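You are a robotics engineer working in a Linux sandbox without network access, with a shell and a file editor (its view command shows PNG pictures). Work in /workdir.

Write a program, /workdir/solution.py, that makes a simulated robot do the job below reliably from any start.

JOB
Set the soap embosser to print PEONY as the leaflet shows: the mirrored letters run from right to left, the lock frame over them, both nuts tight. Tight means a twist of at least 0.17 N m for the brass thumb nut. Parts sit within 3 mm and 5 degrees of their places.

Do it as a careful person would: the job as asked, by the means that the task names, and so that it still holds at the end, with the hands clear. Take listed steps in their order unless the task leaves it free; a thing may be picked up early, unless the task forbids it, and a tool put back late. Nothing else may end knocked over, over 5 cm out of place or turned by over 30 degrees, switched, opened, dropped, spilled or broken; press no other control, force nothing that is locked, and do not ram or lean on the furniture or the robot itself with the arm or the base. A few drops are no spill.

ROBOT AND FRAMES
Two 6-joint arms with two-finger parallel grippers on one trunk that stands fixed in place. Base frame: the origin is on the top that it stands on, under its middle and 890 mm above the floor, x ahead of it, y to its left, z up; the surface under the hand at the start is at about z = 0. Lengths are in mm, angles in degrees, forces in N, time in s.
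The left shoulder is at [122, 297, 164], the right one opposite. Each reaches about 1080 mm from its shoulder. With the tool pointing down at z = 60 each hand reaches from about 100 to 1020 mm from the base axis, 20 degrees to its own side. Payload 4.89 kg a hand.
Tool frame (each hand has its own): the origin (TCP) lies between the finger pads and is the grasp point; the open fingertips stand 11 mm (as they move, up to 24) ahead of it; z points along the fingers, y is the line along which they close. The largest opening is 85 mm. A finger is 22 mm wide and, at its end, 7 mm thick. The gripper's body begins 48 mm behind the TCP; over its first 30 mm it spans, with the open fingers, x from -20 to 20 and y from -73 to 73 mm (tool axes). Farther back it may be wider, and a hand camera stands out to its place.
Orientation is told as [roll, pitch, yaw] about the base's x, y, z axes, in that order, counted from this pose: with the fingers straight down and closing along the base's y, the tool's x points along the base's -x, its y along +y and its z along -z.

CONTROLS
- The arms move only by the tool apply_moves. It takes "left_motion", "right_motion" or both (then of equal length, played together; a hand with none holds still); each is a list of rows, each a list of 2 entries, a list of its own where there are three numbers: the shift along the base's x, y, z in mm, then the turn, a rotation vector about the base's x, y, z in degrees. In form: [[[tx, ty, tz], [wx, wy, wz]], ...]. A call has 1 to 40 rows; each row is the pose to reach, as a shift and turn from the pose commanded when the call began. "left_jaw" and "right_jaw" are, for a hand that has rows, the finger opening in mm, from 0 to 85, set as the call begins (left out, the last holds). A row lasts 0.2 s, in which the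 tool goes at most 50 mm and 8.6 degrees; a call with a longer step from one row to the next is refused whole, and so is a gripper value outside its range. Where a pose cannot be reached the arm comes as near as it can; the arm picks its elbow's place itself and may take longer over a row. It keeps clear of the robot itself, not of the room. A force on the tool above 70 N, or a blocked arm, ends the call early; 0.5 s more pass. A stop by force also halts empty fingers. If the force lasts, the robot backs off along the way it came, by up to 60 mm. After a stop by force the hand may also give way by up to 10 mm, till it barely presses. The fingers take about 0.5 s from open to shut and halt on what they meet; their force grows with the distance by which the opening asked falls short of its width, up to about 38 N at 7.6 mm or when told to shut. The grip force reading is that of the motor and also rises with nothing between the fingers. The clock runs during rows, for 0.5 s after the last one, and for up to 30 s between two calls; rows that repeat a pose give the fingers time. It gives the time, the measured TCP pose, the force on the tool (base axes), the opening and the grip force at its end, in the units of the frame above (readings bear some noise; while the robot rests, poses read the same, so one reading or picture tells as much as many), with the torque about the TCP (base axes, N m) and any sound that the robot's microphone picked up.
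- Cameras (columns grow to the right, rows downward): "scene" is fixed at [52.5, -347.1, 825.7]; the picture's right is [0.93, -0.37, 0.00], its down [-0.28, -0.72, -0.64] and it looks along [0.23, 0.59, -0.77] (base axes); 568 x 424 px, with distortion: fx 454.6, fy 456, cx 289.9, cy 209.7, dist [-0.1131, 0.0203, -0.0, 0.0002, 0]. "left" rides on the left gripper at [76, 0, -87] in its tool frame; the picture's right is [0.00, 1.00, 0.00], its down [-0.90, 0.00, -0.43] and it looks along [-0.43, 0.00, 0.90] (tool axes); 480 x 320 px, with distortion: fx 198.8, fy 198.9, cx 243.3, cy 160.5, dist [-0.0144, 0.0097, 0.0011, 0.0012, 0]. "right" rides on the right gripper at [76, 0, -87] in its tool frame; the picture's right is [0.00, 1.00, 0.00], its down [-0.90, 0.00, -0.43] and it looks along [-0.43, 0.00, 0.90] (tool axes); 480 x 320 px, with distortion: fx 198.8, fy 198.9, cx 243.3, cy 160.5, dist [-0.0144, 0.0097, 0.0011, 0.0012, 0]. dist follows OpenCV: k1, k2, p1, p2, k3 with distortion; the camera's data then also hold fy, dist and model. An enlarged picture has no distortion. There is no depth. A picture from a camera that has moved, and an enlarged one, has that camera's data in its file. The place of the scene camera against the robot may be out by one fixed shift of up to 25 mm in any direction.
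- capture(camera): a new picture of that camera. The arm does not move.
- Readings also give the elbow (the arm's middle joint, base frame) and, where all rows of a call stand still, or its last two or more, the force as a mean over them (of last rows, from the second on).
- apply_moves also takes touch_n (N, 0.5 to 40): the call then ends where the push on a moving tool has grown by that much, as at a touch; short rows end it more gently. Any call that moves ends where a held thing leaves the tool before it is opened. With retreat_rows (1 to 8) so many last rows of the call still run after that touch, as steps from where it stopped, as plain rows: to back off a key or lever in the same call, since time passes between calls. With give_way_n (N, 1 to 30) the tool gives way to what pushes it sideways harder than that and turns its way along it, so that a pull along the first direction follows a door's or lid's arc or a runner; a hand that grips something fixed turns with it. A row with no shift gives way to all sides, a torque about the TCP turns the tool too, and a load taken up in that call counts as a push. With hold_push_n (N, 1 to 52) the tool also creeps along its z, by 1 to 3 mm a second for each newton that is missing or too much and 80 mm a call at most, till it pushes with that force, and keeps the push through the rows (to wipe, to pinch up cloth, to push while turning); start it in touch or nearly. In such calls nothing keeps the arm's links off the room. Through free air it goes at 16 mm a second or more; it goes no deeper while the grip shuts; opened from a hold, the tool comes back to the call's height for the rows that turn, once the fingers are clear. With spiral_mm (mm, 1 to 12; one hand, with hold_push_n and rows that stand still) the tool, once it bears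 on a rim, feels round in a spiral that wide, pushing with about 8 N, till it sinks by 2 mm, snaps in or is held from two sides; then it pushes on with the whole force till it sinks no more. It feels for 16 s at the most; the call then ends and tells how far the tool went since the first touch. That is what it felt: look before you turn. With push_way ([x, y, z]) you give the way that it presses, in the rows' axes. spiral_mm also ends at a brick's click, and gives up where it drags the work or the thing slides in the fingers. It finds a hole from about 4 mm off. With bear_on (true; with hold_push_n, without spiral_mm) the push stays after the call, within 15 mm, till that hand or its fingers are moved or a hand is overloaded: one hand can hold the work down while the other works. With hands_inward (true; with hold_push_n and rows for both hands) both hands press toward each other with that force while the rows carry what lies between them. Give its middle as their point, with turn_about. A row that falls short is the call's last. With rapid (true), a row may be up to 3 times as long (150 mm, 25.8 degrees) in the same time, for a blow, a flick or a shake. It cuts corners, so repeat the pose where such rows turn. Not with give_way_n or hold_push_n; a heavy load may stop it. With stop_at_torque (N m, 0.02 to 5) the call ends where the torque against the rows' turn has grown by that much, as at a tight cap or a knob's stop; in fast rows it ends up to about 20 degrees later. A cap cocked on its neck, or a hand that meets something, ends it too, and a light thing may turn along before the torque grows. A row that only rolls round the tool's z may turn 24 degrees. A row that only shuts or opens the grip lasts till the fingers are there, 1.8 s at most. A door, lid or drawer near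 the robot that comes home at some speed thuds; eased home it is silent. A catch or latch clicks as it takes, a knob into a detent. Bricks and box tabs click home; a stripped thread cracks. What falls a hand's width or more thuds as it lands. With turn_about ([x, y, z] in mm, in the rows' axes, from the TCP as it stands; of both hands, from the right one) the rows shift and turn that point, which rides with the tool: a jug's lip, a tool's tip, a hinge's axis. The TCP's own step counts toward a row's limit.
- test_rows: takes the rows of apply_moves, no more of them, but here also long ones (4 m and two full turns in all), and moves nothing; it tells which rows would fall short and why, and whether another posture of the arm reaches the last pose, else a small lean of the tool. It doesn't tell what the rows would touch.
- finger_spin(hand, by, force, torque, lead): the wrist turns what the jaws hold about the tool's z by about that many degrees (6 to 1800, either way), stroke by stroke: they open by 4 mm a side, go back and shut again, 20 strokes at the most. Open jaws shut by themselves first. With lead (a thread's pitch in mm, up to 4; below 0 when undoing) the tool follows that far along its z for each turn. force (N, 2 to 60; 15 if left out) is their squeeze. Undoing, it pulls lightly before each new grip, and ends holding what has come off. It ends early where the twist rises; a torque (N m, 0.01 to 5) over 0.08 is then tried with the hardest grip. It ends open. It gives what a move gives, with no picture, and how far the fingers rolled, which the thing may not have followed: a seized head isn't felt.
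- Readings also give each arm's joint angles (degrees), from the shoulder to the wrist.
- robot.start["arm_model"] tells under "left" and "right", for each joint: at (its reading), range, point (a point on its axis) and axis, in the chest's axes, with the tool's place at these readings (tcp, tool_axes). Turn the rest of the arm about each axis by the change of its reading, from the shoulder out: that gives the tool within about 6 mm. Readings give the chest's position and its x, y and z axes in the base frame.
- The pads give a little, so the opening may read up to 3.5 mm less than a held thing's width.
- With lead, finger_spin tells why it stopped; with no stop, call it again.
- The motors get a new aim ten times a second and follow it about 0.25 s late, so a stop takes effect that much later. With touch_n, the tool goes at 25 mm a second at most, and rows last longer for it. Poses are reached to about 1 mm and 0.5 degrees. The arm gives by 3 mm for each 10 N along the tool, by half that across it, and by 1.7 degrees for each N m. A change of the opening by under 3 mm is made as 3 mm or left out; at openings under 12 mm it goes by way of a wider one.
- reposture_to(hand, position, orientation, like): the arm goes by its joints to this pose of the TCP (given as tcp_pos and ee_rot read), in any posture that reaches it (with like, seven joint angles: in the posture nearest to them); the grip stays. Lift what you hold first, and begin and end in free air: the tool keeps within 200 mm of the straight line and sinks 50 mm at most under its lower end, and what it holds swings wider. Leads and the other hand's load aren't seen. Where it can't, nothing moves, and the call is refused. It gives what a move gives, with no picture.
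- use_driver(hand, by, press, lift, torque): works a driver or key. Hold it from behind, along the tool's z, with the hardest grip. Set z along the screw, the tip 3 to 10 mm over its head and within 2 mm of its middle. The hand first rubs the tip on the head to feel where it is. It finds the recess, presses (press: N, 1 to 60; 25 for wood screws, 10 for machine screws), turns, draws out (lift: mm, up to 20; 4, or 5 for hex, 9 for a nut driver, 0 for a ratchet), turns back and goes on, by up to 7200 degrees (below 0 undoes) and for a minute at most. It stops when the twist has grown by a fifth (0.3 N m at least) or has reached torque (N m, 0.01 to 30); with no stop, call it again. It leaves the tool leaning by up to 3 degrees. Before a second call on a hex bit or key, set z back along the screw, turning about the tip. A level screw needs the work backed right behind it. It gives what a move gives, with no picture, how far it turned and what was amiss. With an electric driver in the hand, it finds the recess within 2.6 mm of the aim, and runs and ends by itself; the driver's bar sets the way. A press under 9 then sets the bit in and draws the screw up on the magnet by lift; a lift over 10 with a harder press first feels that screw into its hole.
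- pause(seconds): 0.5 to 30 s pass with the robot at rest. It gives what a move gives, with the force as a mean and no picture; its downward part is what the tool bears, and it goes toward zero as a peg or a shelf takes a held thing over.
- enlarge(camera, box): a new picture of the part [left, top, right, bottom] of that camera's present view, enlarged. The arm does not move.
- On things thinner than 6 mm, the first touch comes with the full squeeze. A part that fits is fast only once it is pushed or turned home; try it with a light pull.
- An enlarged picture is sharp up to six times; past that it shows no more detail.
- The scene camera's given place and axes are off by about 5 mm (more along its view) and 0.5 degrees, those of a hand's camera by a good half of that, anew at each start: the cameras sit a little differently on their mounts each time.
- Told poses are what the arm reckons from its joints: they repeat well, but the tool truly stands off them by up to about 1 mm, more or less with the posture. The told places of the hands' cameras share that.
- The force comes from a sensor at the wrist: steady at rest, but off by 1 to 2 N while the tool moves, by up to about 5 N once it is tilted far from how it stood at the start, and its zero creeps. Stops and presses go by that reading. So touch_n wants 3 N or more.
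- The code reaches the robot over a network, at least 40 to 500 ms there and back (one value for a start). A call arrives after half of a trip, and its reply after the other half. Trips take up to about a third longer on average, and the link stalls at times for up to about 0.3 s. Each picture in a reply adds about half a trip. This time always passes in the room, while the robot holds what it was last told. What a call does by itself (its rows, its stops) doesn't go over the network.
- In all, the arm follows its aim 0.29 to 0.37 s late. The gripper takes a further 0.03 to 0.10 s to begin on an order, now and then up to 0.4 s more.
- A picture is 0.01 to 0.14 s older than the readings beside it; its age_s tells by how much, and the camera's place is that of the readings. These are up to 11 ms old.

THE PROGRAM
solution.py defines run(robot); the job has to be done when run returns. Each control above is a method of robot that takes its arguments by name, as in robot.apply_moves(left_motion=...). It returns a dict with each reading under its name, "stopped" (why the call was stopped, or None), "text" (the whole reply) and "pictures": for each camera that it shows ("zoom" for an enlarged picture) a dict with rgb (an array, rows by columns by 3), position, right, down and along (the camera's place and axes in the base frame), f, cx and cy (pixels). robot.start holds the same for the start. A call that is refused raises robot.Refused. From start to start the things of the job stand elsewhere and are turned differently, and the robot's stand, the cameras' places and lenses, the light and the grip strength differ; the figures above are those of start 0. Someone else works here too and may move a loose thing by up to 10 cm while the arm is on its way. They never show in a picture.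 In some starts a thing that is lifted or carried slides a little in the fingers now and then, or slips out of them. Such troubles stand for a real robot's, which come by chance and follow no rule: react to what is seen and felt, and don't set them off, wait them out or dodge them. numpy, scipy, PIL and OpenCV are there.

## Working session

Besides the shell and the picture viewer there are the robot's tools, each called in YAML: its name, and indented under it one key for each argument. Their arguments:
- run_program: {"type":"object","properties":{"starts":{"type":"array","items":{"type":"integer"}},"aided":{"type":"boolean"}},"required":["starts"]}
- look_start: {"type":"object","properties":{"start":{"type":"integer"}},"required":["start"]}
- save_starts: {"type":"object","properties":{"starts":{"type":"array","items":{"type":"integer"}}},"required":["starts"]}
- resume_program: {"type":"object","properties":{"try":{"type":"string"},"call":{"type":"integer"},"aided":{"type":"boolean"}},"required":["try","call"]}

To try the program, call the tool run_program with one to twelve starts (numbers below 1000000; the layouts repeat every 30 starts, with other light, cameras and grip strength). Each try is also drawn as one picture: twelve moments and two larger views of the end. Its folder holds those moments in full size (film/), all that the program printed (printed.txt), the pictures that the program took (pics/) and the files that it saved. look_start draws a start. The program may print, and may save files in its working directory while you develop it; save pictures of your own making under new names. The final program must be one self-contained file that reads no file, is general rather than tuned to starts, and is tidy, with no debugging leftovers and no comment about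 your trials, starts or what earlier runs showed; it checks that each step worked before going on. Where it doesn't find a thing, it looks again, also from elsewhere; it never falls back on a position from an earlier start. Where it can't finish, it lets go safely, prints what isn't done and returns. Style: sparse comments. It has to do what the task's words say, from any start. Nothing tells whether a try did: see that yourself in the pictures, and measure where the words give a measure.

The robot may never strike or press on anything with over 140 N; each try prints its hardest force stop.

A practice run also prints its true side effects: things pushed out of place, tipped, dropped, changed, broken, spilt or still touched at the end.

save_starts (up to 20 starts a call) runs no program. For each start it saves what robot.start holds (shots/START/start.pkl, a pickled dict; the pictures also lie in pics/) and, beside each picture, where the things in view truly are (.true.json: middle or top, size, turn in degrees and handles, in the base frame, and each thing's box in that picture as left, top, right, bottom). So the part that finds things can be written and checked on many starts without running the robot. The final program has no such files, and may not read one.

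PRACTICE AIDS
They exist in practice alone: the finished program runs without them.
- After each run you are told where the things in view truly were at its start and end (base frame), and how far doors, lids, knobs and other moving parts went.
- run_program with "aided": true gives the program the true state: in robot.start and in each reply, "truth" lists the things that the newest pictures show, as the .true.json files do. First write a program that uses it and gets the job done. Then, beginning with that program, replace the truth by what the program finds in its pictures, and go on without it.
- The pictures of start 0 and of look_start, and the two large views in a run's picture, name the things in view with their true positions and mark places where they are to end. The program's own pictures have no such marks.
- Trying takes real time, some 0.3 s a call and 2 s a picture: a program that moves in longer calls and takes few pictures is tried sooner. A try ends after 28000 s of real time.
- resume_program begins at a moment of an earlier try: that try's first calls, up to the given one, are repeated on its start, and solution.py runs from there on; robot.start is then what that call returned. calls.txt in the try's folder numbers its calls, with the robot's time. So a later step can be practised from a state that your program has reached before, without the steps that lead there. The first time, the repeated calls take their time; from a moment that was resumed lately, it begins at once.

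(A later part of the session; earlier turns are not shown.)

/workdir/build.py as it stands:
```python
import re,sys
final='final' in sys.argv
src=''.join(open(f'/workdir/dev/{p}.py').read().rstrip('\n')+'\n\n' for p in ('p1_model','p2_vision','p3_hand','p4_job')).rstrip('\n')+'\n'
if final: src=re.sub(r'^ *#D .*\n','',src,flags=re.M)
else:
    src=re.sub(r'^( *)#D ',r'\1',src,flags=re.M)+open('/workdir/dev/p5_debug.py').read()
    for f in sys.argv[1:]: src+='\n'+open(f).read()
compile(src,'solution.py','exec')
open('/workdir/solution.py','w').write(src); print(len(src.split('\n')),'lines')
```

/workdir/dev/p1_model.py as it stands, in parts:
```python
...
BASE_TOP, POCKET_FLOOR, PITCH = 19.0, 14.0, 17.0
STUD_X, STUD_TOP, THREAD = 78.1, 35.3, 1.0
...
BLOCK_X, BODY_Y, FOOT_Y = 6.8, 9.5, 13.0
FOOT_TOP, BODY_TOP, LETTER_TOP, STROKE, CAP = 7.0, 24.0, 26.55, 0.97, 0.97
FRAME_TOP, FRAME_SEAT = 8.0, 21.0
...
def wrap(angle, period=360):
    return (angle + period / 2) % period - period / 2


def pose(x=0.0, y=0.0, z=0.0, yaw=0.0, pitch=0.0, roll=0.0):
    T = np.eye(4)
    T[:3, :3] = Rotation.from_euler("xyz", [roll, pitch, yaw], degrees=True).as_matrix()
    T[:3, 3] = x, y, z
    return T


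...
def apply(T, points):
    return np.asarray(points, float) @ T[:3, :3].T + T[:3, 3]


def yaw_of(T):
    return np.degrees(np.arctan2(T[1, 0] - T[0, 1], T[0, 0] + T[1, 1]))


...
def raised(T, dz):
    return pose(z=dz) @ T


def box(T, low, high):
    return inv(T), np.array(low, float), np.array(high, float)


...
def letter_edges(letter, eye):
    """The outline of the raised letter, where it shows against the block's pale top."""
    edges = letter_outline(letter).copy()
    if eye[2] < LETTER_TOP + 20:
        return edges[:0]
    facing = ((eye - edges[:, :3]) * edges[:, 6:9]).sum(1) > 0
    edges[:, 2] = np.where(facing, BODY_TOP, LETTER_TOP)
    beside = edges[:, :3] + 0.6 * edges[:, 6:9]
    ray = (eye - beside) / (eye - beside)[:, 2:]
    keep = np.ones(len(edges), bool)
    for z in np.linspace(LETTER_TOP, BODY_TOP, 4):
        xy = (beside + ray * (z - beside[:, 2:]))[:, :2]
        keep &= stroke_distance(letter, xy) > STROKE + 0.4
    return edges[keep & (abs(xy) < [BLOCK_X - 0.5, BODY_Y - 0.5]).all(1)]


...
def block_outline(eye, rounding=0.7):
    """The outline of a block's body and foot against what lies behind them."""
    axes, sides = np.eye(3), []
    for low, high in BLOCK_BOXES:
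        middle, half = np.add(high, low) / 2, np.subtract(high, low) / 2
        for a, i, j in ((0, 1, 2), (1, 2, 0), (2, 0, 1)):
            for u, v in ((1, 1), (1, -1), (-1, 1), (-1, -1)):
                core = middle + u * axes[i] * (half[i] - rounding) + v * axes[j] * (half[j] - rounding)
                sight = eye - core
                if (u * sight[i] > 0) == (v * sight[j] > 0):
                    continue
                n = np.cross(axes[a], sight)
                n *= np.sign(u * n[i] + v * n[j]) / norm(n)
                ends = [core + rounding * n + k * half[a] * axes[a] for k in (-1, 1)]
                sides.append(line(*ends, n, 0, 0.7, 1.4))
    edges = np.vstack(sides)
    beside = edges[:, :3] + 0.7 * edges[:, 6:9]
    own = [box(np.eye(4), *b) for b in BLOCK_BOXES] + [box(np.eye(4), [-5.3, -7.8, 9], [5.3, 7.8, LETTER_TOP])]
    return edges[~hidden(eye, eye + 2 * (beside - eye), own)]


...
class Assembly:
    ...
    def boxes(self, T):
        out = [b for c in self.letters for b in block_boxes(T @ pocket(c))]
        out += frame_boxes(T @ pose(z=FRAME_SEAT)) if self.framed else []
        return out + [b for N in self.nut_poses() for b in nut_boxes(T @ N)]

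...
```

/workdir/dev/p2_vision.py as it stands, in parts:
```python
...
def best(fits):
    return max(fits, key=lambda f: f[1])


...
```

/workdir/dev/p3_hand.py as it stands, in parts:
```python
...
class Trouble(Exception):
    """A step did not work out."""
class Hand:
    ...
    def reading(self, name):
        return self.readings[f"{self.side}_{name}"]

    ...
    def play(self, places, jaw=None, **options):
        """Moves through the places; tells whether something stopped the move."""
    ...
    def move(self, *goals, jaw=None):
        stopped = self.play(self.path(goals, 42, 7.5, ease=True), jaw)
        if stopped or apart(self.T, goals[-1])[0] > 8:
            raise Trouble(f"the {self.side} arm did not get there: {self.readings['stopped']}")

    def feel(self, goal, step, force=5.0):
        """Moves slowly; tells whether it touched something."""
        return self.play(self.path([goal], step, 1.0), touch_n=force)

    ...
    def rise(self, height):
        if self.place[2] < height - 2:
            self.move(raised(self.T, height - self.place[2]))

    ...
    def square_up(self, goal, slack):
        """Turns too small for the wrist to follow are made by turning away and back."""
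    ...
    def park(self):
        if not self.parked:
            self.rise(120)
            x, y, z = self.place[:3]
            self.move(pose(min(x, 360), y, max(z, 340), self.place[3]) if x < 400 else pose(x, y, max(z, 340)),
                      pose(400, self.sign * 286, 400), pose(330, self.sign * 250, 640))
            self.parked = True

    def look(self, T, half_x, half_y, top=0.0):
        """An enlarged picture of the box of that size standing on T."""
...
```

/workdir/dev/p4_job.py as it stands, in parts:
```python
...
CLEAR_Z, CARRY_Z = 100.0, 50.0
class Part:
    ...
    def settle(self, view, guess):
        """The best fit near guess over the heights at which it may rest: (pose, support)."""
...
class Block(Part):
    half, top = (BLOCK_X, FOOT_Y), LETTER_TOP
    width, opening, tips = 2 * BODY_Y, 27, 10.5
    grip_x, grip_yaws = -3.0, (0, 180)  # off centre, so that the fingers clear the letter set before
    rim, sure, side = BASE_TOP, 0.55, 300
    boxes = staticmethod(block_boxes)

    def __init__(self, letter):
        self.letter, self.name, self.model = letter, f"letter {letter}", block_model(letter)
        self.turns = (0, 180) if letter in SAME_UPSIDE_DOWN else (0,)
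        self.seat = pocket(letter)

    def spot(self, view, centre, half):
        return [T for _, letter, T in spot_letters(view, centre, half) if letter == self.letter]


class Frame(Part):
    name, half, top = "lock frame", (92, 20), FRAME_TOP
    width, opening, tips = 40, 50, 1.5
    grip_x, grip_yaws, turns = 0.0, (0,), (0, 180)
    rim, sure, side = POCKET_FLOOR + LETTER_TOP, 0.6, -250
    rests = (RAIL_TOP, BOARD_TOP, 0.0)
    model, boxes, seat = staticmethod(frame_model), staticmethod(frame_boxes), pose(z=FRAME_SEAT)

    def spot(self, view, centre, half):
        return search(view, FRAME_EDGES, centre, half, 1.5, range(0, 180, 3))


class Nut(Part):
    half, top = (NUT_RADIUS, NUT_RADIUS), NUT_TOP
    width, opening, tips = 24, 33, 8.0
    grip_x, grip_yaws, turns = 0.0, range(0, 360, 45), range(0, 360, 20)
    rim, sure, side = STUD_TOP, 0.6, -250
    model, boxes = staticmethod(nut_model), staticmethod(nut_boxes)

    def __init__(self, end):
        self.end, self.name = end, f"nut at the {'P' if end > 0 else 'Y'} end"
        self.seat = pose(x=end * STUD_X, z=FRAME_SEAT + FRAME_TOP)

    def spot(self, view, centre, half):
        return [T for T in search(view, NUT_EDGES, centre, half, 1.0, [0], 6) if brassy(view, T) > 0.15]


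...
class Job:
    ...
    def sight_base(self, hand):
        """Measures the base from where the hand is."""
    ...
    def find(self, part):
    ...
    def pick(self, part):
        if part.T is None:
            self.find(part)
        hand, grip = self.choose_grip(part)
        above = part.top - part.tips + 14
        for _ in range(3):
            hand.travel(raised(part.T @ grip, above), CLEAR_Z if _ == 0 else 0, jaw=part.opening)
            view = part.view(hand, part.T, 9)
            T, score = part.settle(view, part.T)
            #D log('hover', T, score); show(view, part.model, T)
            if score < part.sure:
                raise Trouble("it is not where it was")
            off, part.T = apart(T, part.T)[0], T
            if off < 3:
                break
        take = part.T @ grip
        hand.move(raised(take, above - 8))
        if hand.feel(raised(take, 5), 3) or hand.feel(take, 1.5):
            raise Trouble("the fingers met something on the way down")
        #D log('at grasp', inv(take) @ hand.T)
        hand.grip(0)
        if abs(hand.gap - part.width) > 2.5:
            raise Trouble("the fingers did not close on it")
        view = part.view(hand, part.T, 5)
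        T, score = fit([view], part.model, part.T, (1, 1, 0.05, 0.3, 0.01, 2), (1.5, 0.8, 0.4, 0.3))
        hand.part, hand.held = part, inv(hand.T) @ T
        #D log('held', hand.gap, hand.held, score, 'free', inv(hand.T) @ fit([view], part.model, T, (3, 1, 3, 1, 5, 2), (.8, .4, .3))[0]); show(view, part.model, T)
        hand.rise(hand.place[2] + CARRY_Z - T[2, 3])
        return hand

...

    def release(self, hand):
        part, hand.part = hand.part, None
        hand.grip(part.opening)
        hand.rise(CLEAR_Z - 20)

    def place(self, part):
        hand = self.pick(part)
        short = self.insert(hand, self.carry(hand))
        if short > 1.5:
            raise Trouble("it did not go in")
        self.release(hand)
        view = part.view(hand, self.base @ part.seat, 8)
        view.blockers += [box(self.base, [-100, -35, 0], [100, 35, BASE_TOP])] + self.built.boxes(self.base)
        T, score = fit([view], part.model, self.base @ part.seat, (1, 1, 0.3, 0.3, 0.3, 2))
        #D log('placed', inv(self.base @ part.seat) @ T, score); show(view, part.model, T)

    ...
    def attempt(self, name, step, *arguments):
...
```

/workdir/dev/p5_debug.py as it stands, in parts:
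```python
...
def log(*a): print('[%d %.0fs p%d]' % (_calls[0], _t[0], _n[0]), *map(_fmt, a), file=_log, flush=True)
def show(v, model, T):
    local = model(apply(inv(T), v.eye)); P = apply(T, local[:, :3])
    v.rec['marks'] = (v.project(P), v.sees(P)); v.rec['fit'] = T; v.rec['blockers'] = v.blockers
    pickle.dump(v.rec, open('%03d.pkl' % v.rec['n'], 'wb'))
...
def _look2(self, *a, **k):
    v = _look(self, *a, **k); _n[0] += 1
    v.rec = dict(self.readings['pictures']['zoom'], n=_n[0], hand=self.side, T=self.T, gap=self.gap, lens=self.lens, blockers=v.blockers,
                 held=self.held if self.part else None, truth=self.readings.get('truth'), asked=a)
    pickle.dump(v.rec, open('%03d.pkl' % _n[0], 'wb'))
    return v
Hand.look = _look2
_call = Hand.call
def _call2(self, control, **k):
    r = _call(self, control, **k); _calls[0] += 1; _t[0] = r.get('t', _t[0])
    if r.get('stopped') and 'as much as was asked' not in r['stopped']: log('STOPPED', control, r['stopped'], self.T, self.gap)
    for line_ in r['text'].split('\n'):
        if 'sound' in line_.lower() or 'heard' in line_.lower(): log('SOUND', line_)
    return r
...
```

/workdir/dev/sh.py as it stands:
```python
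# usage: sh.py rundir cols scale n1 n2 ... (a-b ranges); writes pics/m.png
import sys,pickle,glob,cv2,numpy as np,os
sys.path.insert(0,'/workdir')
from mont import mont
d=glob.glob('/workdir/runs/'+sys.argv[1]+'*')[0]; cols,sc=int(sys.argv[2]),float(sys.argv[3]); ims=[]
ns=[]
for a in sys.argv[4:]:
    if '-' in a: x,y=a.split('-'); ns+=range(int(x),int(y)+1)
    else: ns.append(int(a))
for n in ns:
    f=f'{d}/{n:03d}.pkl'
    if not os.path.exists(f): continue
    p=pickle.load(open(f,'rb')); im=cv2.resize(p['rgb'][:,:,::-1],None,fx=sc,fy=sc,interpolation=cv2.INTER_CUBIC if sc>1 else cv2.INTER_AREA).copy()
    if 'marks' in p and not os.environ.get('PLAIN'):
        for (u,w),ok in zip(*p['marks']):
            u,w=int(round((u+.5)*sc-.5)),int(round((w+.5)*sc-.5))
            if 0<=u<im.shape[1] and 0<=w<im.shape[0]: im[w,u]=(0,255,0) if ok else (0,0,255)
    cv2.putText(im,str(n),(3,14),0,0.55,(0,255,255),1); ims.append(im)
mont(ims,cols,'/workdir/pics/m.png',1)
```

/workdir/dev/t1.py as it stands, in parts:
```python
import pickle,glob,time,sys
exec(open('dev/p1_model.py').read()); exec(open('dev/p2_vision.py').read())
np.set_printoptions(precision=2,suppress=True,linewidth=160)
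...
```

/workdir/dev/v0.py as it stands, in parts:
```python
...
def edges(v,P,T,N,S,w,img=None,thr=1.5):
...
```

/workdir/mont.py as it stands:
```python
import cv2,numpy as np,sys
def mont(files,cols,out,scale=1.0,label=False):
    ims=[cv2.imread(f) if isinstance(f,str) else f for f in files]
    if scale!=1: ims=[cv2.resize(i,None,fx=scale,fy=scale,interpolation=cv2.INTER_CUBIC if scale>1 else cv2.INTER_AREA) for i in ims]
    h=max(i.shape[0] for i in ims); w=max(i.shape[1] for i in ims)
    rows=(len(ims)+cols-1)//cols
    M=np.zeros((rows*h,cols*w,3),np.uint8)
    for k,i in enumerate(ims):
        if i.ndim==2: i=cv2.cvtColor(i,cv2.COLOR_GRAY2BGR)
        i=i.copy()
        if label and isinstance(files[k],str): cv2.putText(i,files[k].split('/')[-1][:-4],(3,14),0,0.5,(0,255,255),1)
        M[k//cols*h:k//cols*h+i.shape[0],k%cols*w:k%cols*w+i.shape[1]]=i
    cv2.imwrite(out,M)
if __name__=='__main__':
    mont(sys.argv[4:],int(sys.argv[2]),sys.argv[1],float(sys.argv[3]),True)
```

View /workdir/pics/m.png

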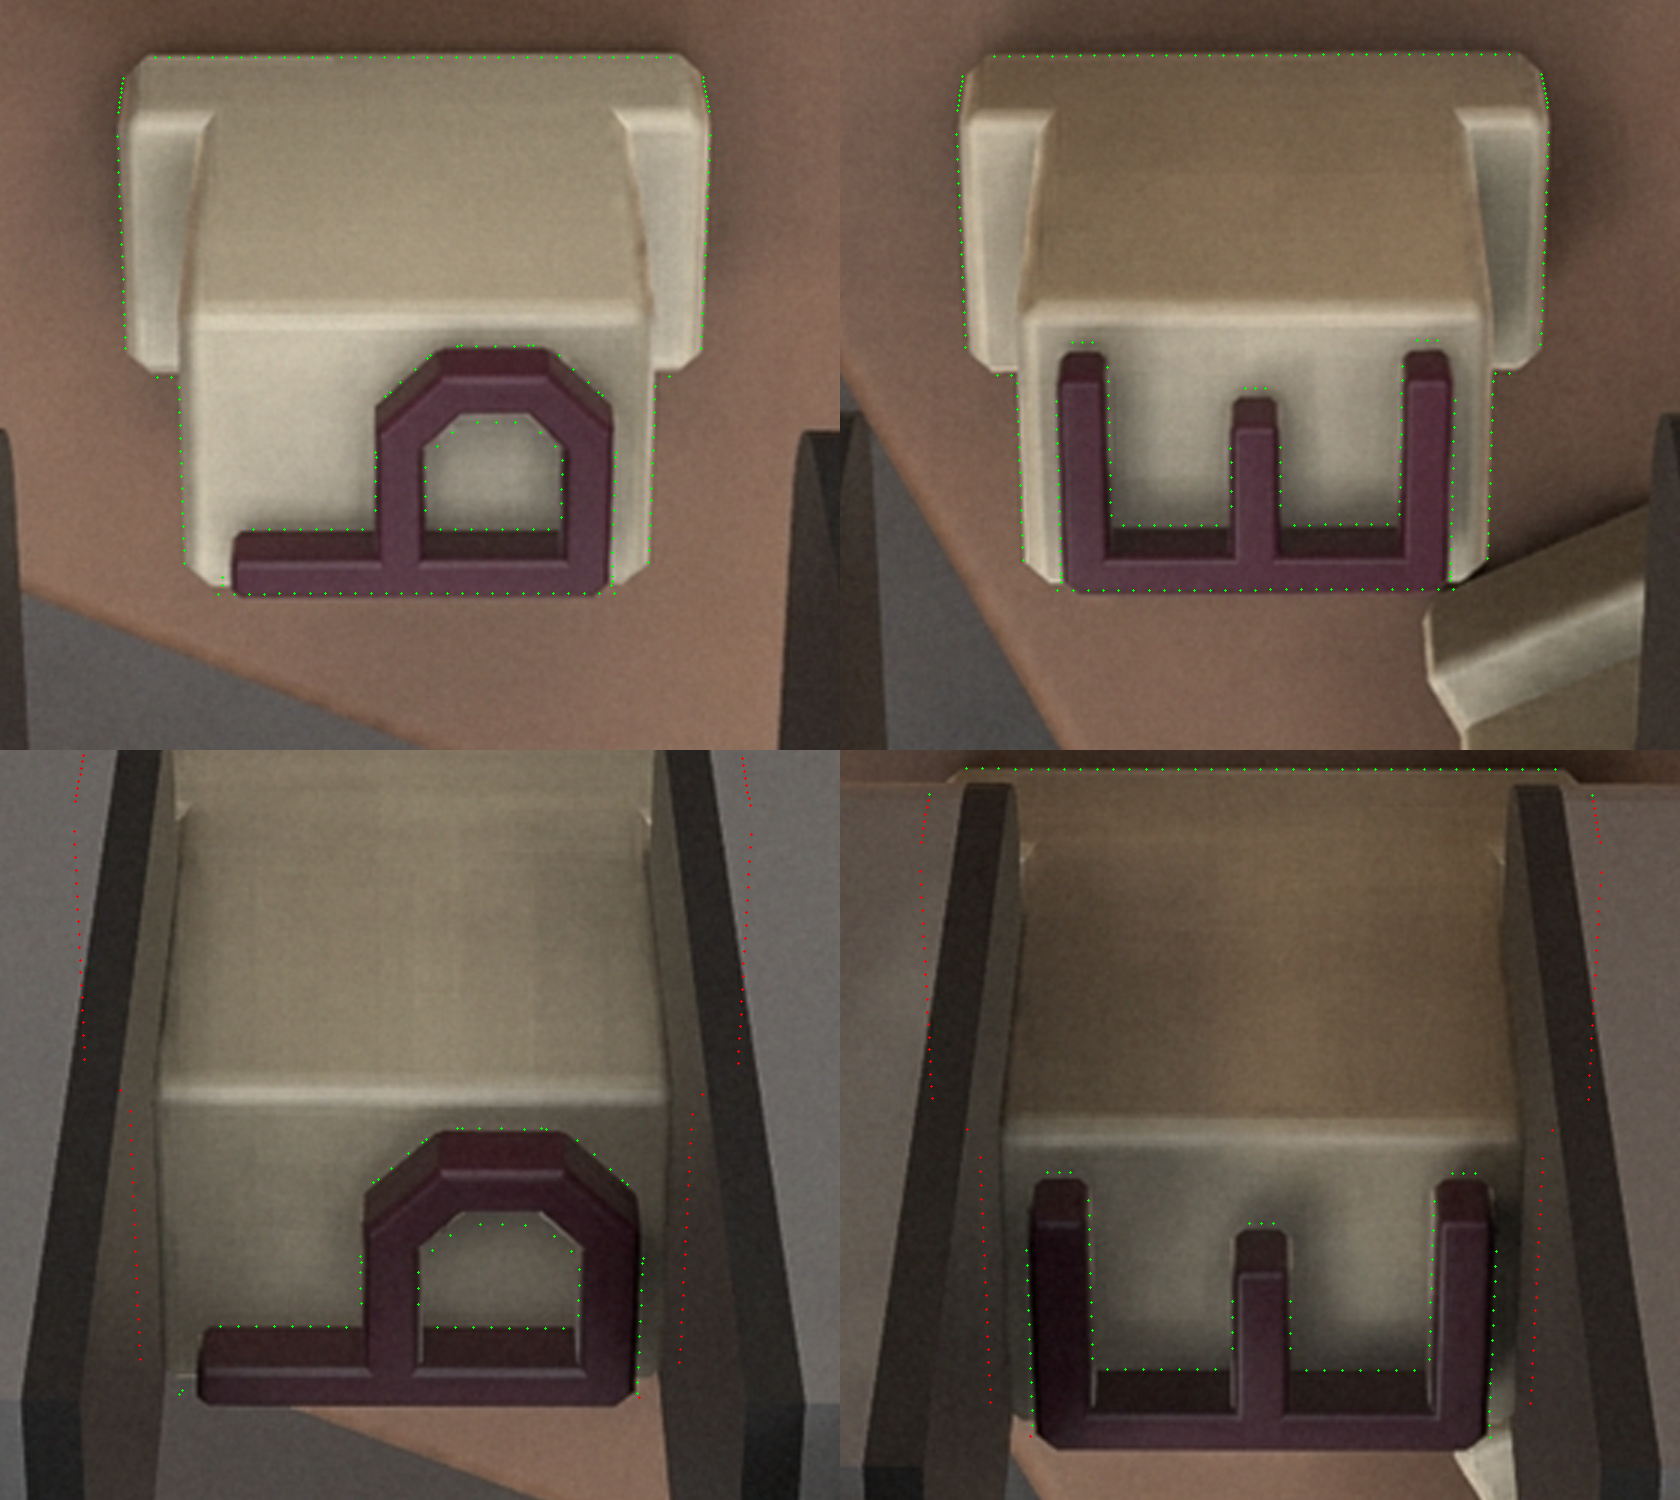

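```bash
cd /workdir; python - <<'EOF'
p='dev/p1_model.py'; s=open(p).read()
s=s.replace("7.0, 24.0, 26.55, 0.97, 0.97","7.0, 24.0, 26.3, 0.93, 0.6")
s=s.replace('''    """The outline of the raised letter, where it shows against the block's pale top."""''','''    """The outline of the raised letter; it is darker than the block's top."""''')
s=s.replace('''    return edges[keep & (abs(xy) < [BLOCK_X - 0.5, BODY_Y - 0.5]).all(1)]
''','''    inside = ([BLOCK_X, BODY_Y] - abs(xy)).min(1)
    edges[inside < 0, 9] = 0
    return edges[keep & ((inside > 0.5) | (inside < -0.7))]
''')
s=s.replace("[box(np.eye(4), [-5.3, -7.8, 9], [5.3, 7.8, LETTER_TOP])]","[box(np.eye(4), [-6.2, -8.2, 9], [6.2, 8.2, LETTER_TOP])]")
open(p,'w').write(s)
p='dev/p4_job.py'; s=open(p).read()
a=s.index("        view = part.view(hand, part.T, 5)"); b=s.index("    def release(self")
s=s[:a]+'''        held = inv(hand.T) @ part.T
        pitch = Rotation.from_matrix(held[:3, :3]).as_euler("xyz", degrees=True)[1]
        centred = hand.T @ pose(held[0, 3], 0, held[2, 3]) @ pose(yaw=-yaw_of(grip), pitch=pitch * part.upright)
        view = part.view(hand, centred, 5)
        T, score = fit([view], part.model, centred, (1, 0.5, 0.05, 0.1, 0.01, 0.5), (1.5, 0.8, 0.4, 0.3))
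        hand.part, hand.held = part, inv(hand.T) @ T
        #D log('held', hand.gap, hand.held, score, 'free', inv(hand.T) @ fit([view], part.model, T, (3, .3, 3, .3, 5, .3), (.8, .4, .3))[0]); show(view, part.model, T)
        hand.rise(hand.place[2] + CARRY_Z - T[2, 3])
        return hand

    def check_hold(self, hand):
        """Follows the part where it has slid in the fingers."""
        part, T = hand.part, hand.T @ hand.held
        view = part.view(hand, T, 7)
        view.blockers += [box(self.base, [-100, -35, 0], [100, 35, BASE_TOP])] + self.built.boxes(self.base)
        same, score = fit([view], part.model, T, (0.15, 0.15, 0.05, 0.05, 0.05, 0.1), (0.5, 0.3))
        slid, other = best(fit([view], part.model, raised(T, -dz), (1.5, 1.5, 2, 3, 3, 1), (2, 1, 0.5, 0.3))
                           for dz in (0, 3, 6, 9))
        #D log('check_hold', hand.gap, 'same', score, 'slid', inv(hand.T) @ slid, other); show(view, part.model, same if score > 0.6 * other else slid)
        if score < 0.6 * other:
            #D log('SLID')
            hand.held = inv(hand.T) @ slid

    def carry(self, hand):
        part = hand.part
        seat = self.base @ part.seat
        hand.move(raised(seat @ part.aside, CARRY_Z - seat[2, 3]) @ inv(hand.held))
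        self.check_hold(hand)
        return self.sight_base(hand) @ part.seat

    def lower(self, hand, seat):
        """Brings the held part over its seat and down until it touches."""
        part = hand.part
        rim = part.rim - part.seat[2, 3]
        above = raised(seat, CARRY_Z - seat[2, 3]) @ inv(hand.held)
        hand.move(above)
        hand.square_up(above, 0.25 if part.half[0] > 50 else 0.8)
        gain = 1.0
        for height in (7, 5.8, 4.6, 3.4, 2.2):
            miss = (seat - hand.T @ hand.held)[:3, 3]
            #D log('lower', height, inv(seat) @ hand.T @ hand.held)
            if height < 7 and norm(miss[:2]) < 0.35:
                break
            if hand.feel(pose(*miss * [gain, gain, 1] + [0, 0, rim + height]) @ hand.T, 2):
                return
            gain = 0.5
        hand.feel(raised(hand.T, (seat - hand.T @ hand.held)[2, 3] - 2), 1)
        #D log('lowered', inv(seat) @ hand.T @ hand.held, hand.reading('force'))

    def seated(self, hand, seat):
        if (hand.T @ hand.held - seat)[2, 3] > 1.5:
            self.check_hold(hand)
        return (hand.T @ hand.held - seat)[2, 3] < 2

    def insert(self, hand):
        for _ in range(3):
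            seat = self.carry(hand)
            self.lower(hand, seat)
            if self.seated(hand, seat):
                return
            hand.play([hand.place] * 3, hold_push_n=8, spiral_mm=2.5)
            #D log('spiral', inv(seat) @ hand.T @ hand.held, hand.reading('force'))
            if self.seated(hand, seat):
                return
            hand.rise(hand.place[2] + CARRY_Z - (hand.T @ hand.held)[2, 3])
        raise Trouble("it did not go in")

'''+s[b:]
s=s.replace('''        short = self.insert(hand, self.carry(hand))
        if short > 1.5:
            raise Trouble("it did not go in")
''','''        self.insert(hand)
''')
s=s.replace('''        short = self.insert(hand, self.carry(hand))
''','''        self.lower(hand, self.carry(hand))
''')
s=s.replace("    rim, sure, side = BASE_TOP, 0.55, 300\n","    rim, sure, side, aside = BASE_TOP, 0.55, 300, pose(x=-15)\n")
s=s.replace("    rim, sure, side = POCKET_FLOOR + LETTER_TOP, 0.6, -250\n","    rim, sure, side, aside = POCKET_FLOOR + LETTER_TOP, 0.6, -250, pose(y=-45)\n")
s=s.replace("    rim, sure, side = STUD_TOP, 0.6, -250\n","    rim, sure, side, aside = STUD_TOP, 0.6, -250, pose(z=10)\n")
s=s.replace('''        held = inv(hand.T) @ part.T
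        pitch = Rotation.from_matrix(held[:3, :3]).as_euler("xyz", degrees=True)[1]
        centred = hand.T @ pose(held[0, 3], 0, held[2, 3]) @ pose(yaw=-yaw_of(grip), pitch=pitch * part.upright)
''','''        x, _, z = (inv(hand.T) @ part.T)[:3, 3]
        centred = pose(*apply(hand.T, [x, 0, z]), yaw_of(hand.T) - yaw_of(grip))
''').replace("(1, 0.5, 0.05, 0.1, 0.01, 0.5)","(1, 0.5, 0.05, 0.01, 0.01, 0.5)")
open(p,'w').write(s)
p='dev/p5_debug.py'; s=open(p).read()
s=s.replace('''    pickle.dump(v.rec, open('%03d.pkl' % _n[0], 'wb'))
''','''    pickle.dump(v.rec, open('%03d.pkl' % _n[0], 'wb'))
    if self.part and v.rec['truth']:
        for t in v.rec['truth']:
            if ('block' in t['name'] or 'nut' in t['name'] or t['name'] == 'lock frame') and norm(np.array(t['centre']) - self.place[:3]) < 42:
                log('   truth in hand', t['name'], apply(inv(self.T), t['centre']).round(1), 'yaw', round(wrap(t['yaw'] - self.place[3], 180)), 'tilt', t.get('tilt'))
''')
s=s.replace("if r.get('stopped') and 'as much as was asked' not in r['stopped']","if r.get('stopped') and 'as much as was asked' not in r['stopped'] and 'it sank' not in r['stopped']")
open(p,'w').write(s)
EOF
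python build.py
```

```text
1013 lines
```

run_program:
  starts: [3]
  aided: true

```text
start 3: the program ran to its end; ended at 298 s after 163 calls; force stops 0; side effects: st y is still touched; picture: runs/017_start3/film.png
truly, at the start (base frame, mm): embosser base middle [268.0, -15.0, 18.0], turned -33.0 degrees; letter p block middle [364.0, 125.0, 21.0], turned -64.0 degrees; letter e block middle [302.0, 272.0, 21.0], turned 156.0 degrees; letter o block middle [265.0, 123.0, 21.0], turned -92.0 degrees; letter n block middle [345.0, 267.0, 21.0], turned -87.0 degrees; letter y block middle [305.0, 125.0, 21.0], turned 176.0 degrees; lock frame middle [351.0, -356.0, 19.0], turned -91.0 degrees; brass thumb nut middle [295.0, -294.0, 16.0], turned -149.0 degrees; brass thumb nut middle [294.0, -365.0, 16.0], turned -140.0 degrees; soap embosser leaflet middle [585.0, 68.0, 133.0], turned -87.0 degrees; soap loaf middle [579.0, -261.0, 49.0], turned 14.0 degrees; soap loaf middle [608.0, -354.0, 49.0], turned 14.0 degrees; letter t block middle [345.0, 219.0, 21.0], turned -94.0 degrees; letter board middle [305.0, 195.0, 4.0], turned -90.0 degrees; lock frame board middle [311.0, -355.0, 8.0], turned -91.0 degrees; letter m block middle [265.0, 267.0, 21.0], turned -87.0 degrees
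truly, at the end (base frame, mm): embosser base middle [268.0, -15.0, 18.0], turned -33.0 degrees; letter p block middle [296.0, -33.0, 27.0], turned -33.0 degrees; letter e block middle [282.0, -25.0, 27.0], turned -33.0 degrees; letter o block middle [267.0, -15.0, 27.0], turned -33.0 degrees; letter n block middle [253.0, -6.0, 27.0], turned -33.0 degrees; letter y block middle [227.0, 12.0, 63.0], turned -33.0 degrees; brass thumb nut middle [295.0, -294.0, 16.0], turned -149.0 degrees; letter l block middle [265.0, 171.0, 21.0], turned -88.0 degrees; letter board middle [305.0, 195.0, 4.0], turned -90.0 degrees; letter t block middle [345.0, 219.0, 21.0], turned -94.0 degrees; letter m block middle [265.0, 267.0, 21.0], turned -87.0 degrees; soap embosser leaflet middle [585.0, 68.0, 133.0], turned -87.0 degrees; lock frame board middle [311.0, -355.0, 8.0], turned -91.0 degrees; wire drying rack middle [254.0, 456.0, 11.0], turned -89.0 degrees
O: it slipped out of the fingers
Y: the base is not where it was
Not done: the base is not where it was
```

```bash
cd /workdir; grep -v "lower " runs/017_start3/log.txt | cut -c1-190 | tail -n +4
```

```text
[31 71s p14] find letter P <364.06 124.82 8.00 | -66.00 0.00 0.00> <364.27 124.86 7.95 | -64.25 0.00 0.00> 0.98
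[31 71s p14] grip left 0.00 <362.97 127.56 42.65 | -64.25 0.00 0.00> <294.53 -32.17 48.70 | -33.17 -0.00 -0.03>
[33 78s p15] hover <364.73 124.83 8.13 | -64.19 0.00 -0.00> 0.94
[36 83s p15] at grasp <0.24 -0.03 -0.13 | -0.01 -0.00 0.30>
[38 85s p16] held 18.80 <2.07 0.85 -34.68 | 0.05 0.00 -0.30> 0.84 free <2.59 0.84 -35.70 | 0.06 1.07 -0.36>
[41 89s p17]    truth in hand letter p block [  2.3  -0.1 -21. ] yaw -1 tilt 0
[41 89s p17] check_hold 18.80 same 0.87 slid <2.51 0.59 -34.87 | -0.02 0.32 -0.55> 0.82
[42 89s p18]    truth in hand letter p block [  1.7   0.7 -21. ] yaw -1 tilt 0
[42 89s p18] sight_base <268.40 -15.07 -0.25 | -33.11 -0.00 -0.03> 0.84
[49 99s p18] lowered <0.21 -0.32 5.36 | 0.17 0.30 0.13> [-0.3, 0.5, 0.2]
[50 99s p19]    truth in hand letter p block [  2.6   0.2 -21.8] yaw 0 tilt 0
[50 99s p19] check_hold 18.80 same 0.35 slid <2.60 0.04 -35.32 | 0.00 0.44 -0.48> 0.79
[50 99s p19] SLID
[51 108s p19] spiral <-0.58 -0.12 -0.25 | 0.71 -0.15 -0.75> [0.2, -1.0, 0.4]
[54 111s p20] placed <-0.54 -0.01 -0.07 | 0.62 0.00 -0.10> 0.92
[58 115s p22] find letter E <302.38 271.78 8.00 | 156.00 0.00 0.00> <302.30 271.23 8.00 | 155.68 0.00 0.00> 0.91
[58 115s p22] grip left 0.81 <305.03 270.00 42.70 | 155.68 0.00 0.00> <280.12 -22.71 48.70 | -33.11 0.00 0.00>
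[60 125s p23] hover <303.36 271.57 8.02 | 155.74 0.00 0.00> 0.97
[63 130s p23] at grasp <0.65 0.00 -0.02 | 0.16 -0.00 0.30>
[65 132s p24] held 18.80 <2.71 -0.26 -34.75 | -0.04 -0.10 -0.30> 0.95 free <2.20 -0.26 -33.91 | -0.05 -0.68 -0.29>
[68 142s p25]    truth in hand letter e block [  4.5   0.3 -20.8] yaw 0 tilt 0
[68 142s p25] check_hold 18.80 same 0.40 slid <3.43 0.60 -33.17 | 0.02 -1.33 -0.54> 0.95
[68 142s p25] SLID
[69 142s p26]    truth in hand letter e block [  4.5   0.3 -20.8] yaw 0 tilt 0
[69 142s p26] sight_base <268.37 -15.02 -0.04 | -33.19 -0.00 -0.00> 0.77
[73 150s p26] lowered <0.20 0.06 6.82 | 0.30 -0.43 -0.14> [-0.1, 0.1, 0.8]
[74 150s p27]    truth in hand letter p block [ 19.1   0.6 -26.7] yaw 0 tilt 0
[74 150s p27]    truth in hand letter e block [  3.8   0.3 -21.9] yaw 0 tilt 1
[74 150s p27] check_hold 18.80 same 0.94 slid <3.13 0.63 -33.58 | 0.22 -0.83 0.18> 0.96
[75 158s p27] spiral <-0.94 -0.12 1.78 | 0.71 0.37 -0.34> [-0.7, 0.0, 0.6]
[76 158s p28]    truth in hand letter p block [ 20.    0.6 -21.4] yaw 0 tilt 0
[76 158s p28]    truth in hand letter e block [  3.9  -0.1 -21.9] yaw 0 tilt 2
[76 158s p28] check_hold 18.80 same 0.95 slid <3.37 0.39 -33.14 | 0.07 -1.47 -0.82> 0.95
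[79 161s p29] placed <0.15 -0.43 0.04 | 0.73 0.06 -0.13> 0.70
[83 165s p31] find letter O <265.70 122.70 8.00 | 90.00 0.00 0.00> <265.55 122.79 7.94 | 88.06 -0.00 -0.00> 0.84
[83 165s p31] grip left 0.02 <265.65 125.79 42.64 | -91.94 0.00 0.00> <265.86 -13.38 48.70 | -33.19 0.00 0.00>
[85 173s p32] hover <265.97 123.04 8.00 | -91.88 0.00 0.00> 0.98
[88 178s p32] at grasp <-0.08 0.33 -0.40 | -0.02 0.10 0.20>
[90 180s p33] held 18.80 <2.92 0.88 -34.39 | 0.16 -0.10 -0.20> 0.87 free <3.12 0.87 -34.96 | 0.13 0.93 -0.18>
[91 181s p33] STOPPED apply_moves stopped in row 2 (left hand): the held thing left the tool; the commanded pose is now the measured one <266.00 126.20 84.50 | -91.90 0.00 0.20> 0.00
[91 181s p33] TROUBLE it slipped out of the fingers
[96 187s p36] find letter O <269.00 122.70 8.00 | 90.00 0.00 0.00> <269.04 122.80 7.98 | 88.10 -0.00 -0.00> 0.83
[96 187s p36] grip left 0.02 <269.14 125.79 42.68 | -91.90 0.00 0.00> <265.86 -13.38 48.70 | -33.19 0.00 0.00>
[98 195s p37] hover <269.70 123.31 8.13 | -91.86 0.00 0.00> 0.98
[101 200s p37] at grasp <-0.32 0.69 -0.23 | -0.24 -0.00 0.20>
[103 202s p38] held 18.80 <3.50 0.61 -34.56 | 0.10 0.00 -0.30> 0.89 free <3.79 0.58 -35.22 | 0.12 0.97 -0.30>
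[106 206s p39]    truth in hand letter o block [  3.4   0.3 -21.4] yaw 0 tilt 0
[106 206s p39] check_hold 18.80 same 0.34 slid <3.79 -0.07 -34.33 | 0.06 0.20 -0.80> 0.85
[106 206s p39] SLID
[107 206s p40]    truth in hand letter o block [  3.4   0.3 -21.4] yaw 0 tilt 0
[107 206s p40] sight_base <268.36 -15.16 -0.23 | -33.05 0.00 -0.00> 0.77
[111 215s p40] lowered <0.15 -0.20 5.31 | 0.01 0.09 0.10> [-0.6, -0.4, 0.7]
[112 215s p41]    truth in hand letter e block [ 20.4  -0.5 -26.4] yaw 0 tilt 0
[112 215s p41]    truth in hand letter o block [  3.3   0.3 -21.4] yaw 0 tilt 1
[112 215s p41] check_hold 18.80 same 0.80 slid <3.93 0.00 -35.12 | -0.19 0.53 -1.25> 0.85
[113 222s p41] spiral <-0.87 -0.86 0.42 | 0.31 -0.11 0.00> [0.0, 0.2, 0.1]
[116 225s p42] placed <-0.31 -0.30 -0.20 | 0.15 0.04 -0.08> 0.95
[120 229s p44] find letter N <345.10 266.50 8.00 | 90.00 0.00 0.00> <345.16 266.53 7.89 | 92.92 0.00 -0.00> 0.90
[120 229s p44] grip left 0.06 <345.00 269.52 42.59 | -87.08 -0.00 0.00> <251.60 -4.25 48.70 | -33.05 0.00 0.00>
[122 237s p45] hover <345.83 267.02 8.05 | -86.97 0.00 -0.00> 0.98
[125 241s p45] at grasp <-0.37 0.25 0.25 | 0.27 -0.00 -0.40>
[127 243s p46] held 18.80 <3.23 0.39 -35.05 | -0.03 0.00 0.30> 0.66 free <3.64 0.53 -35.94 | -0.00 1.22 0.20>
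[130 248s p47]    truth in hand letter n block [  3.7   0.7 -21.8] yaw 0 tilt 0
[130 248s p47] check_hold 18.80 same 0.51 slid <3.92 0.90 -36.10 | -0.09 1.00 -0.43> 0.65
[131 248s p48]    truth in hand letter n block [  3.7   0.7 -21.8] yaw 0 tilt 0
[131 248s p48] sight_base <267.60 -14.57 0.24 | -33.13 0.00 -0.00> 0.70
[134 256s p48] lowered <0.16 -0.21 -0.19 | 0.11 0.00 -0.10> [-0.2, -0.8, 0.5]
[137 259s p49] placed <0.66 -0.17 -0.05 | 0.23 0.00 -0.16> 0.95
[141 263s p51] find letter Y <305.46 124.84 8.00 | 174.00 0.00 0.00> <305.51 124.76 7.91 | 175.12 0.00 -0.00> 0.86
[142 271s p51] grip right 1.85 <308.50 124.50 42.61 | 175.12 0.00 -0.00> <236.62 5.66 48.70 | -33.13 0.00 0.00>
[144 279s p52] hover <306.58 125.62 8.24 | 175.64 0.00 0.00> 0.98
[147 284s p52] at grasp <-0.18 0.58 0.06 | 0.16 0.40 0.10>
[149 286s p53] held 18.80 <3.42 -0.76 -34.93 | -0.21 -0.40 0.00> 0.78 free <4.65 -0.79 -37.31 | -0.20 1.47 0.00>
[153 297s p54]    truth in hand letter y block [  3.1  -0.2 -21.9] yaw 0 tilt 0
[153 297s p54] check_hold 18.80 same 0.34 slid <3.64 0.28 -35.22 | -0.19 -0.02 -0.80> 0.72
[153 297s p54] SLID
[154 297s p55]    truth in hand letter y block [  3.1  -0.2 -21.9] yaw 0 tilt 0
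[154 297s p55] sight_base <266.10 -12.92 0.42 | -33.27 -0.00 0.00> 0.37
[154 297s p55] TROUBLE the base is not where it was
[155 297s p56]    truth in hand letter y block [  3.1  -0.2 -21.9] yaw 0 tilt 0
[155 297s p56] end, cpu 16.22
```

```bash
cd /workdir; python dev/sh.py 017 3 1.25 17 19 25 27 47 48 49 54 55
```

```text
(no output)
```

View /workdir/pics/m.png

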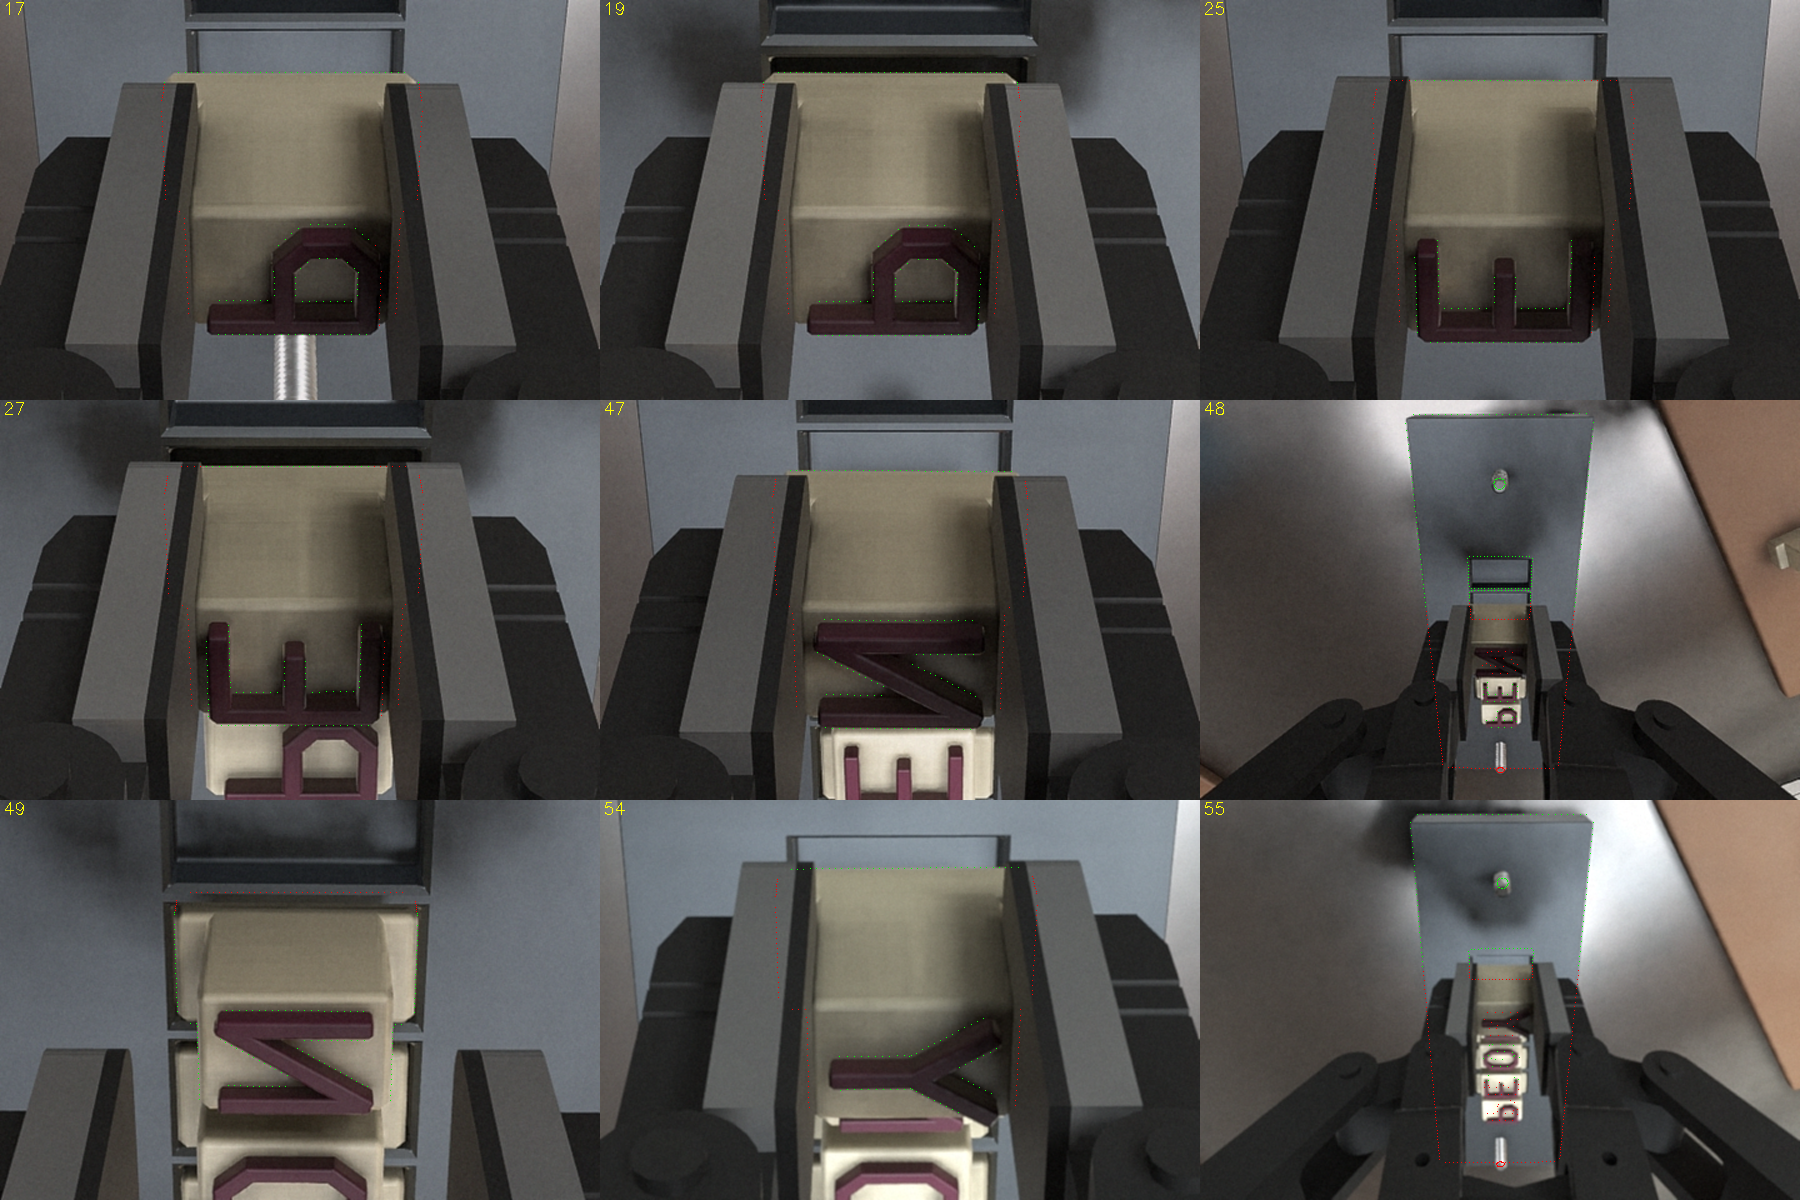

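```bash
cd /workdir; cat > dev/x_side.py <<'EOF'

def run(robot):
    j = Job(robot); R, L = j.hands
    R.park(); j.attempt('c', j.calibrate, R)
    def side(h, target, yaw, half, top, model, T, dist=70, z=62):
        g = pose(*target[:2], z, yaw) @ pose(x=-dist, pitch=-45)
        h.move(raised(g, 110), jaw=85); h.move(g)
        v = h.look(pose(*target), half, half, top); show(v, model, T); log('side', target, yaw)
        h.move(raised(g, 110))
    n = Nut(1); j.find(n)
    side(R, n.T[:3, 3], -60, 16, 15, n.model, n.T)
    f = Frame(); j.find(f)
    side(R, apply(f.T, [70, 0, 0]), -50, 25, 8, f.model, f.T)
    side(R, apply(j.base, [78, 0, 10]), -90+180, 25, 25, j.built.model, j.base, z=70)
    R.move(pose(330, -150, 200))
    j.attempt('c', j.calibrate, L)
    b = Block('O'); j.find(b)
    for yaw in (0, 90):
        side(L, b.T[:3, 3], yaw, 16, 27, b.model, b.T, z=62 if yaw == 0 else 75)
    L.move(pose(330, 150, 200))
    for yaw in (-90, 0, 90, 170):
        L.move(pose(*b.T[:2, 3], 75, yaw), jaw=85); v = b.view(L, b.T, 6); T, s = b.settle(v, b.T); show(v, b.model, T); log(T, s)
EOF
python build.py dev/x_side.py
```

```text
1036 lines
```

run_program:
  starts: [3]

```text
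start 3: the program crashed; ended at 67 s after 30 calls; force stops 0; side effects: none; picture: runs/018_start3/film.png
truly, at the start (base frame, mm): embosser base middle [268.0, -15.0, 18.0], turned -33.0 degrees; letter p block middle [364.0, 125.0, 21.0], turned -64.0 degrees; letter e block middle [302.0, 272.0, 21.0], turned 156.0 degrees; letter o block middle [265.0, 123.0, 21.0], turned -92.0 degrees; letter n block middle [345.0, 267.0, 21.0], turned -87.0 degrees; letter y block middle [305.0, 125.0, 21.0], turned 176.0 degrees; lock frame middle [351.0, -356.0, 19.0], turned -91.0 degrees; brass thumb nut middle [295.0, -294.0, 16.0], turned -149.0 degrees; brass thumb nut middle [294.0, -365.0, 16.0], turned -140.0 degrees; soap embosser leaflet middle [585.0, 68.0, 133.0], turned -87.0 degrees; soap loaf middle [579.0, -261.0, 49.0], turned 14.0 degrees; soap loaf middle [608.0, -354.0, 49.0], turned 14.0 degrees; letter t block middle [345.0, 219.0, 21.0], turned -94.0 degrees; letter board middle [305.0, 195.0, 4.0], turned -90.0 degrees; lock frame board middle [311.0, -355.0, 8.0], turned -91.0 degrees; letter m block middle [265.0, 267.0, 21.0], turned -87.0 degrees
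truly, at the end (base frame, mm): embosser base middle [268.0, -15.0, 18.0], turned -33.0 degrees; letter p block middle [364.0, 125.0, 21.0], turned -64.0 degrees; letter e block middle [302.0, 272.0, 21.0], turned 156.0 degrees; letter o block middle [265.0, 123.0, 21.0], turned -92.0 degrees; letter n block middle [345.0, 267.0, 21.0], turned -87.0 degrees; letter y block middle [305.0, 125.0, 21.0], turned 176.0 degrees; lock frame middle [351.0, -356.0, 19.0], turned -91.0 degrees; lock frame board middle [311.0, -355.0, 8.0], turned -91.0 degrees; soap loaf middle [579.0, -261.0, 49.0], turned 14.0 degrees; soap loaf middle [608.0, -354.0, 49.0], turned 14.0 degrees; soap embosser leaflet middle [585.0, 68.0, 133.0], turned -87.0 degrees; letter l block middle [265.0, 171.0, 21.0], turned -88.0 degrees; letter board middle [305.0, 195.0, 4.0], turned -90.0 degrees; letter t block middle [345.0, 219.0, 21.0], turned -94.0 degrees
Traceback (most recent call last):
  File "solution.py", line 1027, in run
    side(R, apply(j.base, [78, 0, 10]), -90+180, 25, 25, j.built.model, j.base, z=70)
    ~~~~^^^^^^^^^^^^^^^^^^^^^^^^^^^^^^^^^^^^^^^^^^^^^^^^^^^^^^^^^^^^^^^^^^^^^^^^^^^^^
  File "solution.py", line 1020, in side
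    h.move(raised(g, 110), jaw=85); h.move(g)
    ~~~~~~^^^^^^^^^^^^^^^^^^^^^^^^
  File "solution.py", line 588, in move
    raise Trouble(f"the {self.side} arm did not get there: {self.readings['stopped']}")
<run_path>.Trouble: the right arm did not get there: None
```

```bash
cd /workdir; cat runs/018_start3/log.txt | cut -c1-200; python - <<'EOF'
p='dev/x_side.py'; s=open(p).read()
a=s.index("    R.park()"); b=s.index("    j.attempt('c', j.calibrate, L)")
s=s[:a]+s[a:b].split("\n")[0].replace("; j.attempt('c', j.calibrate, R)","; j.hand = L")+"\n"+s[b:]
s=s.replace("def side(h, target, yaw, half, top, model, T, dist=70, z=62):","def side(h, target, yaw, half, top, model, T, dist=70, z=62):\n        h.rise(170)")
s=s.replace("    b = Block('O'); j.find(b)\n    for yaw in (0, 90):","    side(L, apply(j.base, [78, 0, 10]), -30, 25, 25, j.built.model, j.base, z=85, dist=40)\n    b = Block('P'); j.find(b)\n    for yaw in (26, -64):").replace("z=62 if yaw == 0 else 75","z=75, dist=50")
open(p,'w').write(s)
EOF
python build.py dev/x_side.py
```

```text
[5 14s p2] base 0.70 <274.00 -14.00 0.00 | -33.00 0.00 0.00> <268.28 -12.48 -6.17 | -32.93 -0.00 -0.00>
[15 34s p7] calibrated right [-3.56  0.24 -6.49  0.08  0.16  0.34  0.12 -0.04 -0.42] <269.05 -14.33 -0.00 | -33.25 -0.00 -0.02> 0.78
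[18 41s p9] find nut at the P end <296.00 -294.00 8.00 | 0.00 0.00 0.00> <295.99 -293.87 7.91 | -0.00 -0.00 0.00> 0.96
[21 47s p10] side [ 295.99 -293.87    7.91] -60
[25 54s p12] find lock frame <351.50 -354.50 15.00 | 90.00 0.00 0.00> <351.83 -355.82 15.00 | 88.88 -0.00 -0.00> 0.65
[28 61s p13] side [ 353.2  -285.83   15.  ] -50
[30 66s p13] TROUBLE the right arm did not get there: None
1026 lines
```

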